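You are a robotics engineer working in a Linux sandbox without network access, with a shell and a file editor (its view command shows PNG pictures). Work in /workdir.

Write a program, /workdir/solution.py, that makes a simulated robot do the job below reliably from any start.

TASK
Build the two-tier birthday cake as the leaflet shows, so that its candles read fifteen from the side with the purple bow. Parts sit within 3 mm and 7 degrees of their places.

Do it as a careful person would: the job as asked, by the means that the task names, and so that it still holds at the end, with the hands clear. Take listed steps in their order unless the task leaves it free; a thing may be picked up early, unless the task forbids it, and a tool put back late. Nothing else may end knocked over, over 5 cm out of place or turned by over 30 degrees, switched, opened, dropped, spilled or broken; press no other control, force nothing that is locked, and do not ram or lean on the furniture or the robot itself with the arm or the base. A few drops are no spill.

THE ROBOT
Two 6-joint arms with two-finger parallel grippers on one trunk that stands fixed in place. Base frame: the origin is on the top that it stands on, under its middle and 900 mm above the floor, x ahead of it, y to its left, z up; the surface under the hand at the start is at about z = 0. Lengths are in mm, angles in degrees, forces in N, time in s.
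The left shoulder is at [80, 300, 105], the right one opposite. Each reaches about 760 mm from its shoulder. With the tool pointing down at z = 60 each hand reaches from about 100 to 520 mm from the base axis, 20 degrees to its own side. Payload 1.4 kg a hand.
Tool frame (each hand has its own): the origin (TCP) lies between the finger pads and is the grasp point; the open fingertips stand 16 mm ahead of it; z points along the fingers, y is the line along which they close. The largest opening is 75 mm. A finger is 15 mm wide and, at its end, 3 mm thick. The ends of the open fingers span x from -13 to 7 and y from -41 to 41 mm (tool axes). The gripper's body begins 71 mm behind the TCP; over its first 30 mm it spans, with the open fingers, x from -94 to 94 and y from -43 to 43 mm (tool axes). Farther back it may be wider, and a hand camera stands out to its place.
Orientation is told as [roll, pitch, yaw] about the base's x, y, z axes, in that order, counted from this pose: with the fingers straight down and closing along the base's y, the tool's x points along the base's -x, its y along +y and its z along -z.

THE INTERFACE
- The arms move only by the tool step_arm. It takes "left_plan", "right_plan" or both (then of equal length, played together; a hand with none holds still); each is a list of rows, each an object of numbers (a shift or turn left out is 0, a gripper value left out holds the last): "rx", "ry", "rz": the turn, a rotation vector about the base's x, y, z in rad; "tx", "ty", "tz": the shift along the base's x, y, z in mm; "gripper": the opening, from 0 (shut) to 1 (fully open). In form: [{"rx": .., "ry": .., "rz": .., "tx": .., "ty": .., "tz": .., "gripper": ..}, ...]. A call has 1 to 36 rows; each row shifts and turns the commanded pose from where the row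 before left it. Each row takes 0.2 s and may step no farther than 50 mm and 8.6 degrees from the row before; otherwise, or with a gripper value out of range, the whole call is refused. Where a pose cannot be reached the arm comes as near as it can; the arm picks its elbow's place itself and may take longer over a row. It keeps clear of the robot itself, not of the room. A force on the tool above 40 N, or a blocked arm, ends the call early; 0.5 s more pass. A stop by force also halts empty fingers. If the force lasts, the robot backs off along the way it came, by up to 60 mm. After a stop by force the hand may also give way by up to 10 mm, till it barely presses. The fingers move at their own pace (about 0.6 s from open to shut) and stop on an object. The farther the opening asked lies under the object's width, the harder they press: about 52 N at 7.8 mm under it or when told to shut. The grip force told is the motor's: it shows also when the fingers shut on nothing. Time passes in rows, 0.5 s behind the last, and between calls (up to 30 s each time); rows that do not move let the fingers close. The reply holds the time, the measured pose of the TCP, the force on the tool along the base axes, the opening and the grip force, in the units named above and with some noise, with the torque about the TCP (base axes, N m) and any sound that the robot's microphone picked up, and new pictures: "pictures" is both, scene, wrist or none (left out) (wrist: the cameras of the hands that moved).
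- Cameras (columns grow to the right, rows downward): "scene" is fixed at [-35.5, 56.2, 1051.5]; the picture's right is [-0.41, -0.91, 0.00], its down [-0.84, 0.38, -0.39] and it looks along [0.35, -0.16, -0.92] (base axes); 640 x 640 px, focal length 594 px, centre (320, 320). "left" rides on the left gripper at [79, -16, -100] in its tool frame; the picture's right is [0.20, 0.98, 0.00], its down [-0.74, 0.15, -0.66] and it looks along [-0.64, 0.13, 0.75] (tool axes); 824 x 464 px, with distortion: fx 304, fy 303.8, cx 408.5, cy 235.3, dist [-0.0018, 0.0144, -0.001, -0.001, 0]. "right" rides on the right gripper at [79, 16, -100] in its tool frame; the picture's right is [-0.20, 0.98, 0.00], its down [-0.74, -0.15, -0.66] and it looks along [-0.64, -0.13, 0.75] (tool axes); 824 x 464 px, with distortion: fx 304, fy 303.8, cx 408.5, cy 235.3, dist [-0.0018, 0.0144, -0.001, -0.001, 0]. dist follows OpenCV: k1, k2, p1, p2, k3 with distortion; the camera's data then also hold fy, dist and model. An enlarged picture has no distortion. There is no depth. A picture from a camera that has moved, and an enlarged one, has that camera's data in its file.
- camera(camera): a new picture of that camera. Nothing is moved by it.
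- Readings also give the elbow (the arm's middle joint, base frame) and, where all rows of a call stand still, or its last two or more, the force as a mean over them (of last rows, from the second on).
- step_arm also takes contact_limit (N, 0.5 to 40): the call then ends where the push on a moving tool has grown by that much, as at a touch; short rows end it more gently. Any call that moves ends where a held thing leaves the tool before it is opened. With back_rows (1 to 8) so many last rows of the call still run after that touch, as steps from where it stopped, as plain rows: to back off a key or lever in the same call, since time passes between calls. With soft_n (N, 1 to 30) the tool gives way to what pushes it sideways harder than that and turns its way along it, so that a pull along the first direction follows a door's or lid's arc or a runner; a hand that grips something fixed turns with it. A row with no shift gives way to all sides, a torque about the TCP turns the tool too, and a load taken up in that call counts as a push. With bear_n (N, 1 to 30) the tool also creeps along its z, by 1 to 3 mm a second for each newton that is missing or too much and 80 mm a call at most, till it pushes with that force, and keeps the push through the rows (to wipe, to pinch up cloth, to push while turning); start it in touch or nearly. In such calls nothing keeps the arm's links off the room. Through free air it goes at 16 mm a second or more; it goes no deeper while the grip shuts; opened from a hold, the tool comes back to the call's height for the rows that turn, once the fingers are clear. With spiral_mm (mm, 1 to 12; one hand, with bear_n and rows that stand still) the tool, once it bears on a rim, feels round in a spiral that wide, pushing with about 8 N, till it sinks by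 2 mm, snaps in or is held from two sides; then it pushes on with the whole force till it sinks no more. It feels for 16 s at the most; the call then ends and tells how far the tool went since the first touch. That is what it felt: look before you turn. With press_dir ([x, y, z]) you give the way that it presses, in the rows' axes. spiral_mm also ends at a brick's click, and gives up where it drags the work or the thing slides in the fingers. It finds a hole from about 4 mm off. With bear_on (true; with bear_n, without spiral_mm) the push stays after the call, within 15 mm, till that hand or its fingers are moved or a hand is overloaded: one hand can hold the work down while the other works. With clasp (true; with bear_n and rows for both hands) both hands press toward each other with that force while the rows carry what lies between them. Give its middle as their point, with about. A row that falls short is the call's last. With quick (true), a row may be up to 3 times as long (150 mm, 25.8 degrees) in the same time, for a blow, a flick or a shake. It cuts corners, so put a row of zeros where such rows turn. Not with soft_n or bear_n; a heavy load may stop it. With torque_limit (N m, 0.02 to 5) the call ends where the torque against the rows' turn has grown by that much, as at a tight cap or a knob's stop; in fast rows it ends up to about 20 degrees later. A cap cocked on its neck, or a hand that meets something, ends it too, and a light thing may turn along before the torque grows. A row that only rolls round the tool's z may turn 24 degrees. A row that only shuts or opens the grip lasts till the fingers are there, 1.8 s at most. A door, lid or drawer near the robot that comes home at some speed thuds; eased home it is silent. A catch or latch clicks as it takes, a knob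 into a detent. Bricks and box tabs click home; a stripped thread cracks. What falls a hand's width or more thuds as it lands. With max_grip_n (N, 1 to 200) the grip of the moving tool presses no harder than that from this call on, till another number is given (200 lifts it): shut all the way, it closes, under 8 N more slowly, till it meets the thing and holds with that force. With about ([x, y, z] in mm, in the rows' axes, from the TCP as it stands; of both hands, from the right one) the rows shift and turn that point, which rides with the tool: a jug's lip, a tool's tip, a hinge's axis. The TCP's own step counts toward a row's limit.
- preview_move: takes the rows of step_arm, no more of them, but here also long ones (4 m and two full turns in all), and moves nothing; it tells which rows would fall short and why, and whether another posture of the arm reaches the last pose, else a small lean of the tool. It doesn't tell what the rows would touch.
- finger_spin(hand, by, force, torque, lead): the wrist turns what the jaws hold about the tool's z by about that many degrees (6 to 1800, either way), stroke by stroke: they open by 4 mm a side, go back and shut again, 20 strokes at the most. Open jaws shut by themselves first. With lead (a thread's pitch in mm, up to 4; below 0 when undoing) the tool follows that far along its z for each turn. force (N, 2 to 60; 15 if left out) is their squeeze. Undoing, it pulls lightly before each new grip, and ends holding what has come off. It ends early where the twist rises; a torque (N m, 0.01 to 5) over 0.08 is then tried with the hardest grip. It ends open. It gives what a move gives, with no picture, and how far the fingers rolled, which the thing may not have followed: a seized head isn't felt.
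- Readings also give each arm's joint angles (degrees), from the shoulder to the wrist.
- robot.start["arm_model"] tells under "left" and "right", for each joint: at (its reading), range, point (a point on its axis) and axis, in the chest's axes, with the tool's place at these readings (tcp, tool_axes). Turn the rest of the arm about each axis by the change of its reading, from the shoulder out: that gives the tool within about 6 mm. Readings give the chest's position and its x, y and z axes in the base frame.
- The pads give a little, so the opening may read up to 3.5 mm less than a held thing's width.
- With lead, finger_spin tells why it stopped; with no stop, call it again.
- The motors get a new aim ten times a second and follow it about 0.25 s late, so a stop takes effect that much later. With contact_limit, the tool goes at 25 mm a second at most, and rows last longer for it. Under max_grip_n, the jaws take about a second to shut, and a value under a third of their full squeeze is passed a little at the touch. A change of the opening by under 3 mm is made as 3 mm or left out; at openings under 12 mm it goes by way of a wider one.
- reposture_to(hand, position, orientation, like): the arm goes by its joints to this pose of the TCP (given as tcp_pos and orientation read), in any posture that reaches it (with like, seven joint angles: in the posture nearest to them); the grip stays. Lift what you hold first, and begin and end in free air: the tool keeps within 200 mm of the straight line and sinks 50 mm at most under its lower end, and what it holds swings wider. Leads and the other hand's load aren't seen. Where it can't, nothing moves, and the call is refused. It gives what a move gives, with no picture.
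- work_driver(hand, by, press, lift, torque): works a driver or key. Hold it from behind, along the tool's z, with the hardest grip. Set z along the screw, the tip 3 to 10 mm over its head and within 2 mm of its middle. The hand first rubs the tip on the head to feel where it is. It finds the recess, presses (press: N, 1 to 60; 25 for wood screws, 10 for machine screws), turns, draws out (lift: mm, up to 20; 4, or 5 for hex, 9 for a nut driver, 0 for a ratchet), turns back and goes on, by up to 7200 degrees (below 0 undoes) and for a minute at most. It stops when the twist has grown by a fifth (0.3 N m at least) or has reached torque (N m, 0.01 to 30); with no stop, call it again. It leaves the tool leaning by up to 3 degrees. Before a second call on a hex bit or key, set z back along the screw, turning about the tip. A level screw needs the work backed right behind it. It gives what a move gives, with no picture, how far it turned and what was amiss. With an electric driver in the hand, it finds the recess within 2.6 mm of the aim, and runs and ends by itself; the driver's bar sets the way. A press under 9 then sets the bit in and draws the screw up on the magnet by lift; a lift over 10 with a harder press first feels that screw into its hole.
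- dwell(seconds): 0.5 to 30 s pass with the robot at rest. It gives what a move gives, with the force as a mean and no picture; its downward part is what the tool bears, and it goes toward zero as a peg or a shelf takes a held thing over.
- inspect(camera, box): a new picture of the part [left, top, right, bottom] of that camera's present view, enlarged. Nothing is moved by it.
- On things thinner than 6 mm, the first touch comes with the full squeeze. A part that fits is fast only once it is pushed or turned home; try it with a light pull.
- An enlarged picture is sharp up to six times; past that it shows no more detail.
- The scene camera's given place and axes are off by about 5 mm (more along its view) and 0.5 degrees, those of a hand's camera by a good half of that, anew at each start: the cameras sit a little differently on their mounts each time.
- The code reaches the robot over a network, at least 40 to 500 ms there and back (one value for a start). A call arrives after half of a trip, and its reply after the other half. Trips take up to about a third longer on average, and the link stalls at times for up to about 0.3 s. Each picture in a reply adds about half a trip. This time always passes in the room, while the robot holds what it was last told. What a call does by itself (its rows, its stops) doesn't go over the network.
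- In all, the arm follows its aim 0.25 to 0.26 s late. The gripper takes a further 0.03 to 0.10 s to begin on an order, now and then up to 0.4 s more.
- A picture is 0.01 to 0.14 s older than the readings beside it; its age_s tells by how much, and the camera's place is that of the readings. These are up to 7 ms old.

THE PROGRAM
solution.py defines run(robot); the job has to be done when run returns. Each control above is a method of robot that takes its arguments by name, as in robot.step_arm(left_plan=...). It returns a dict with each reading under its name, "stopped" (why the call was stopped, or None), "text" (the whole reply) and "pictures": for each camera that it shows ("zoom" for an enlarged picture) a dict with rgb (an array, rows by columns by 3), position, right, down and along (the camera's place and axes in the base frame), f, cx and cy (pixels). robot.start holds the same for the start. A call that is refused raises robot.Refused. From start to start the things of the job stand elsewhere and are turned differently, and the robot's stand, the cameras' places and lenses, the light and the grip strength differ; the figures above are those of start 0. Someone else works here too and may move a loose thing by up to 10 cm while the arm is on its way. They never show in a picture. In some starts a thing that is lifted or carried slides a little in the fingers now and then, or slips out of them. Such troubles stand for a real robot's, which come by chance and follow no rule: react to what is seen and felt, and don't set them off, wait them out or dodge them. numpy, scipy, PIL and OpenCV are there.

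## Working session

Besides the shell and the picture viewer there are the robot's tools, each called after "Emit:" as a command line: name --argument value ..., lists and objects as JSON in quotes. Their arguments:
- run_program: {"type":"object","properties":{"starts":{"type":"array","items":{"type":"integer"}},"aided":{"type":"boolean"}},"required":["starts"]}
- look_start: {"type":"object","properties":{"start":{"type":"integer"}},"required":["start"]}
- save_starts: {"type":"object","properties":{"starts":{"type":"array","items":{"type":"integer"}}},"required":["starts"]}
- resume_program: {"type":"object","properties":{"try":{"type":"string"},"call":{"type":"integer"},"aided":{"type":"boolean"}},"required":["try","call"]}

Start 0 reads:
time: 0.0
left_tcp_pos: [397.8, 293.9, 117.3]
left_orientation: [-0.8, 0.2, 0.3]
left_force: [1.2, 0.8, -0.4]
left_torque: [-0.01, -0.05, 0.02]
left_gripper_width: 75.0
left_finger_force: 0.0
left_joint angles: [0.5, 24.8, 0.0, 76.0, 79.4, 89.2, 0.8]
left_elbow: [190.8, 299.0, 345.2]
right_tcp_pos: [398.2, -294.3, 125.1]
right_orientation: [0.7, 0.5, -0.4]
right_force: [1.0, 0.6, -0.3]
right_torque: [-0.02, 0.0, 0.03]
right_gripper_width: 75.0
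right_finger_force: 0.0
right_joint angles: [0.5, 25.4, 0.0, 73.5, 81.6, 89.3, 0.9]
right_elbow: [192.9, -299.0, 344.1]
chest position: [-0.0, -0.1, 105.1]
chest axes: [[1.0, 0.0, 0.0], [0.0, 1.0, 0.0], [0.0, 0.0, 1.0]]
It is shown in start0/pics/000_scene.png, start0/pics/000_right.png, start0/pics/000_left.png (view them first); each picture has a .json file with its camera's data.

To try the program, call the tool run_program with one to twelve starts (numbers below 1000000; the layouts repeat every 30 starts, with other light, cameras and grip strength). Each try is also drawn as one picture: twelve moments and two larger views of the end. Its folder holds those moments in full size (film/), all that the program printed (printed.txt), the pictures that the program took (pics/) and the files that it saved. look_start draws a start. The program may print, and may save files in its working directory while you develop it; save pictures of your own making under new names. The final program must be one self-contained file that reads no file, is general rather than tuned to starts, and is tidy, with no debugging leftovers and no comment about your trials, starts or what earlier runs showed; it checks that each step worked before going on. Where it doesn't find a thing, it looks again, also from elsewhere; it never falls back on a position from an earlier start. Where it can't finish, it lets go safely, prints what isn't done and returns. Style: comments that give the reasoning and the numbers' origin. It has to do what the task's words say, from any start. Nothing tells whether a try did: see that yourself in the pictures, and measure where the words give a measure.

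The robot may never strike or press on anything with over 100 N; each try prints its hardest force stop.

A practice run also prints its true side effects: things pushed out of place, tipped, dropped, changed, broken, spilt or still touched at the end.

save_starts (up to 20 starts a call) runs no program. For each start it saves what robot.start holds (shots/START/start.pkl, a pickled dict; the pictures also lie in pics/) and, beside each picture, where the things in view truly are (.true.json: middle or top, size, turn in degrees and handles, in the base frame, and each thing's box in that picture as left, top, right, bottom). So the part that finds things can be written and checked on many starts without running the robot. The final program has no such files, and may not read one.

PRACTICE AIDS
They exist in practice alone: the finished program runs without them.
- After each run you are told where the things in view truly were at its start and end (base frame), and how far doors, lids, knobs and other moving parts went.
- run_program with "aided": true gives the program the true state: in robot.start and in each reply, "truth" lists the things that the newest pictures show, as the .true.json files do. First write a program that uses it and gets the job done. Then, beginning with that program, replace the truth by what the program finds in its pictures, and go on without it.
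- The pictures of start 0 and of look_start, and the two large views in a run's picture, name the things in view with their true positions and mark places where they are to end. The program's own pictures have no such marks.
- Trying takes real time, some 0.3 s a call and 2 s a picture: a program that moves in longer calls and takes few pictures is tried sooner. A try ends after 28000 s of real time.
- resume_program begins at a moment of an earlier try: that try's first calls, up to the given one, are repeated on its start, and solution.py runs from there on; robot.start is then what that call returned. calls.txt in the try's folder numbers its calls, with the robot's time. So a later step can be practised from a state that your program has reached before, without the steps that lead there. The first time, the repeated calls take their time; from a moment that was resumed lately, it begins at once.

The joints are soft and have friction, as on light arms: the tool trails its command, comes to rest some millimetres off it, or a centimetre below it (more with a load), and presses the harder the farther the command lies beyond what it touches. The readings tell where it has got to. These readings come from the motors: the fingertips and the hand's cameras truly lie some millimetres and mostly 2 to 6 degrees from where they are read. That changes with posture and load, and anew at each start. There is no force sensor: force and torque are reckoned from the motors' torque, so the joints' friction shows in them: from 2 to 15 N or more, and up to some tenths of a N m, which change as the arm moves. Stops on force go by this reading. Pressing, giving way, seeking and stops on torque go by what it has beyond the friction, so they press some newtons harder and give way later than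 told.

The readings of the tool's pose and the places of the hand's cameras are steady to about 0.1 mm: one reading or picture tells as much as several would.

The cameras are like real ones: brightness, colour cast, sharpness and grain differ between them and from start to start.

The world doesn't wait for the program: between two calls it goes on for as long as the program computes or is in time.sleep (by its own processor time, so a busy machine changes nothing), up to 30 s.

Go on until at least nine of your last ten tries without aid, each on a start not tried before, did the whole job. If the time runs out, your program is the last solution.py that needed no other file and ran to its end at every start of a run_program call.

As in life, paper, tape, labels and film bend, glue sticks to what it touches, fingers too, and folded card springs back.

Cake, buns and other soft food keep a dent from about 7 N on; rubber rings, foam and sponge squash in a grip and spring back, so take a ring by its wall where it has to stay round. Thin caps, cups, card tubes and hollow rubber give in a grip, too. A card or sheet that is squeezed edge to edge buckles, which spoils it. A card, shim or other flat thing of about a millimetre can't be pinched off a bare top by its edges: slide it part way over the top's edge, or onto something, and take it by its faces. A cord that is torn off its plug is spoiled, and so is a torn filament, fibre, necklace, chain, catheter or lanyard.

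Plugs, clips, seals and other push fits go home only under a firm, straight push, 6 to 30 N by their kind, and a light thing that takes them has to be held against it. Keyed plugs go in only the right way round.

```bash
cd /workdir; ls -laR . | head -50; cat start0/pics/*.json; nproc; free -g; python3 -V; pip list 2>/dev/null
```

```text
.:
total 16
drwxr-xr-x  4 agent agent 4096 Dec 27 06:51 .
drwxr-xr-x 22 root  root  4096 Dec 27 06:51 ..
drwxr-xr-x  2 agent agent 4096 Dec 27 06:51 pics
drwxr-xr-x  3 agent agent 4096 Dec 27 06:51 start0

./pics:
total 8
drwxr-xr-x 2 agent agent 4096 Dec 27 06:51 .
drwxr-xr-x 4 agent agent 4096 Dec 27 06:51 ..

./start0:
total 12
drwxr-xr-x 3 agent agent 4096 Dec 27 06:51 .
drwxr-xr-x 4 agent agent 4096 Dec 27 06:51 ..
drwxr-xr-x 2 agent agent 4096 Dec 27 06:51 pics

./start0/pics:
total 1728
drwxr-xr-x 2 agent agent   4096 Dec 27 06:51 .
drwxr-xr-x 3 agent agent   4096 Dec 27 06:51 ..
-rw-r--r-- 1 agent agent    273 Jan  1  1970 000_left.json
-rw-r--r-- 1 agent agent 491029 Jan  1  1970 000_left.png
-rw-r--r-- 1 agent agent    274 Jan  1  1970 000_right.json
-rw-r--r-- 1 agent agent 523929 Jan  1  1970 000_right.png
-rw-r--r-- 1 agent agent    195 Jan  1  1970 000_scene.json
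-rw-r--r-- 1 agent agent 732506 Jan  1  1970 000_scene.png
{"position": [318.3, 279.2, 217.8], "right": [-0.2079, 0.9781, -0.0119], "down": [0.7399, 0.1652, 0.6522], "along": [0.6399, 0.1268, -0.7579], "f": 304.0, "cx": 408.5, "cy": 235.3, "fy": 303.8, "dist": [-0.0018, 0.0144, -0.001, -0.001, 0], "model": "radial", "age_s": 0.05}{"position": [320.1, -279.5, 225.8], "right": [0.2095, 0.9777, 0.0115], "down": [0.743, -0.1668, 0.6482], "along": [0.6357, -0.1273, -0.7614], "f": 304.0, "cx": 408.5, "cy": 235.3, "fy": 303.8, "dist": [-0.0018, 0.0144, -0.001, -0.001, 0], "model": "radial", "age_s": 0.025}{"position": [-35.5, 56.2, 1051.5], "right": [-0.4131, -0.9107, 0.0], "down": [-0.8395, 0.3808, -0.3876], "along": [0.353, -0.1601, -0.9218], "f": 593.7, "cx": 320.0, "cy": 320.0, "age_s": 0.032}2
               total        used        free      shared  buff/cache   available
Mem:               3           0           3           0           0           3
Swap:              0           0           0
Python 3.13.15
```

View /workdir/start0/pics/000_scene.png

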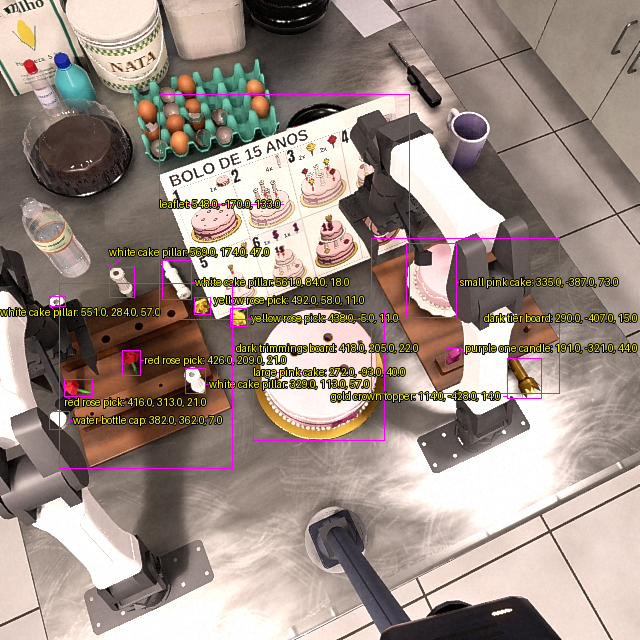

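View /workdir/start0/pics/000_right.png

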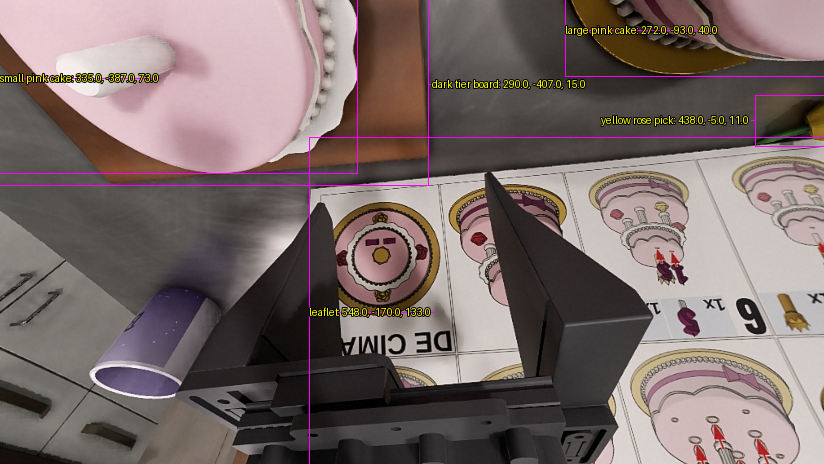

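View /workdir/start0/pics/000_left.png

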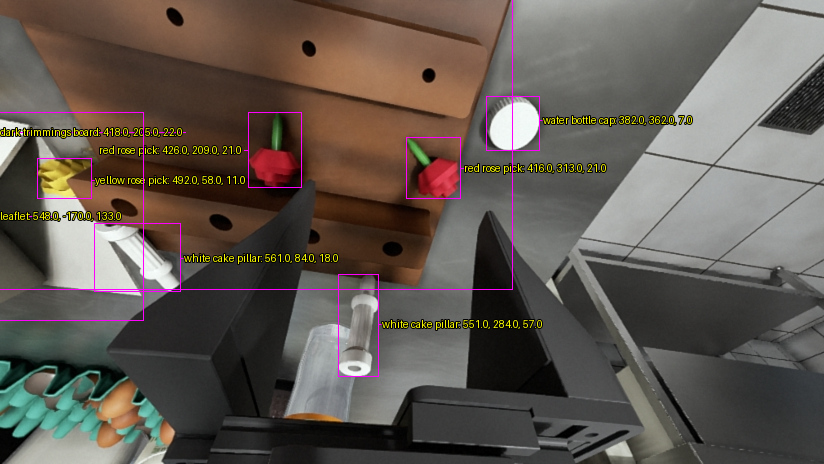

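Emit:
save_starts --starts '[0,1,2,3,4,5,6,7,8,9,10,11,12,13,14,15,16,17,18,19]'

```text
shots/0: start.pkl, pics/000_scene.true.json, pics/000_right.true.json, pics/000_left.true.json
shots/1: start.pkl, pics/000_scene.true.json, pics/000_right.true.json, pics/000_left.true.json
start 2: the simulator could not run this start; take another
shots/3: start.pkl, pics/000_scene.true.json, pics/000_right.true.json, pics/000_left.true.json
shots/4: start.pkl, pics/000_scene.true.json, pics/000_right.true.json, pics/000_left.true.json
shots/5: start.pkl, pics/000_scene.true.json, pics/000_right.true.json, pics/000_left.true.json
shots/6: start.pkl, pics/000_scene.true.json, pics/000_right.true.json, pics/000_left.true.json
shots/7: start.pkl, pics/000_scene.true.json, pics/000_right.true.json, pics/000_left.true.json
shots/8: start.pkl, pics/000_scene.true.json, pics/000_right.true.json, pics/000_left.true.json
shots/9: start.pkl, pics/000_scene.true.json, pics/000_right.true.json, pics/000_left.true.json
shots/10: start.pkl, pics/000_scene.true.json, pics/000_right.true.json, pics/000_left.true.json
shots/11: start.pkl, pics/000_scene.true.json, pics/000_right.true.json, pics/000_left.true.json
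shots/12: start.pkl, pics/000_scene.true.json, pics/000_right.true.json, pics/000_left.true.json
shots/13: start.pkl, pics/000_scene.true.json, pics/000_right.true.json, pics/000_left.true.json
shots/14: start.pkl, pics/000_scene.true.json, pics/000_right.true.json, pics/000_left.true.json
shots/15: start.pkl, pics/000_scene.true.json, pics/000_right.true.json, pics/000_left.true.json
shots/16: start.pkl, pics/000_scene.true.json, pics/000_right.true.json, pics/000_left.true.json
shots/17: start.pkl, pics/000_scene.true.json, pics/000_right.true.json, pics/000_left.true.json
shots/18: start.pkl, pics/000_scene.true.json, pics/000_right.true.json, pics/000_left.true.json
shots/19: start.pkl, pics/000_scene.true.json, pics/000_right.true.json, pics/000_left.true.json
```

```bash
cd /workdir; python3 -c "
import numpy, scipy, PIL, cv2
print(numpy.__version__, scipy.__version__, PIL.__version__, cv2.__version__)"; python3 -c "import matplotlib" ; python3 -c "import sklearn"; python3 -c "import torch"; which gcc g++ cc; df -h /workdir; lscpu | head -30
```

```text
2.3.5 1.16.1 12.3.0 4.12.0
Filesystem      Size  Used Avail Use% Mounted on
/dev/vda        252G  1.5G   80G   2% /Traceback (most recent call last):
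  File "<string>", line 1, in <module>
    import matplotlib
ModuleNotFoundError: No module named 'matplotlib'
Traceback (most recent call last):
  File "<string>", line 1, in <module>
    import sklearn
ModuleNotFoundError: No module named 'sklearn'
Traceback (most recent call last):
  File "<string>", line 1, in <module>
    import torch
ModuleNotFoundError: No module named 'torch'
which: no gcc in (/usr/local/sbin:/usr/local/bin:/usr/sbin:/usr/bin:/sbin:/bin)
which: no g++ in (/usr/local/sbin:/usr/local/bin:/usr/sbin:/usr/bin:/sbin:/bin)
which: no cc in (/usr/local/sbin:/usr/local/bin:/usr/sbin:/usr/bin:/sbin:/bin)
bash: lscpu: command not found
```

Emit:
save_starts --starts '[20,21,22,23,24,25,26,27,28,29,32]'

```text
shots/20: start.pkl, pics/000_scene.true.json, pics/000_right.true.json, pics/000_left.true.json
shots/21: start.pkl, pics/000_scene.true.json, pics/000_right.true.json, pics/000_left.true.json
shots/22: start.pkl, pics/000_scene.true.json, pics/000_right.true.json, pics/000_left.true.json
shots/23: start.pkl, pics/000_scene.true.json, pics/000_right.true.json, pics/000_left.true.json
shots/24: start.pkl, pics/000_scene.true.json, pics/000_right.true.json, pics/000_left.true.json
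shots/25: start.pkl, pics/000_scene.true.json, pics/000_right.true.json, pics/000_left.true.json
shots/26: start.pkl, pics/000_scene.true.json, pics/000_right.true.json, pics/000_left.true.json
shots/27: start.pkl, pics/000_scene.true.json, pics/000_right.true.json, pics/000_left.true.json
shots/28: start.pkl, pics/000_scene.true.json, pics/000_right.true.json, pics/000_left.true.json
shots/29: start.pkl, pics/000_scene.true.json, pics/000_right.true.json, pics/000_left.true.json
shots/32: start.pkl, pics/000_scene.true.json, pics/000_right.true.json, pics/000_left.true.json
```

```bash
cd /workdir; mkdir -p tmp; cat > mont.py <<'E'
import sys,pickle,numpy as np,cv2
from PIL import Image
def mont(ims,cols,path,labels=None):
    h=max(i.shape[0] for i in ims);w=max(i.shape[1] for i in ims)
    rows=(len(ims)+cols-1)//cols
    M=np.zeros((rows*h,cols*w,3),np.uint8)
    for k,i in enumerate(ims):
        i=np.ascontiguousarray(i).copy()
        if i.ndim==2: i=np.dstack([i]*3)
        if labels: 
            cv2.putText(i,str(labels[k]),(4,20),0,0.6,(0,0,0),3);cv2.putText(i,str(labels[k]),(4,20),0,0.6,(0,255,0),1)
        M[k//cols*h:k//cols*h+i.shape[0],k%cols*w:k%cols*w+i.shape[1]]=i
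    Image.fromarray(M).save(path)
E
python3 -c "
from mont import *
for n,S in enumerate([[0,1,3,4,5,6],[7,8,9,10,11,12],[13,14,15,16,17,18],[19,20,21,22,23,24],[25,26,27,28,29,32]]):
    mont([pickle.load(open(f'shots/{s}/start.pkl','rb'))['pictures']['scene']['rgb'] for s in S],3,f'tmp/m{n}.png',S)
"
```

```text
(no output)
```

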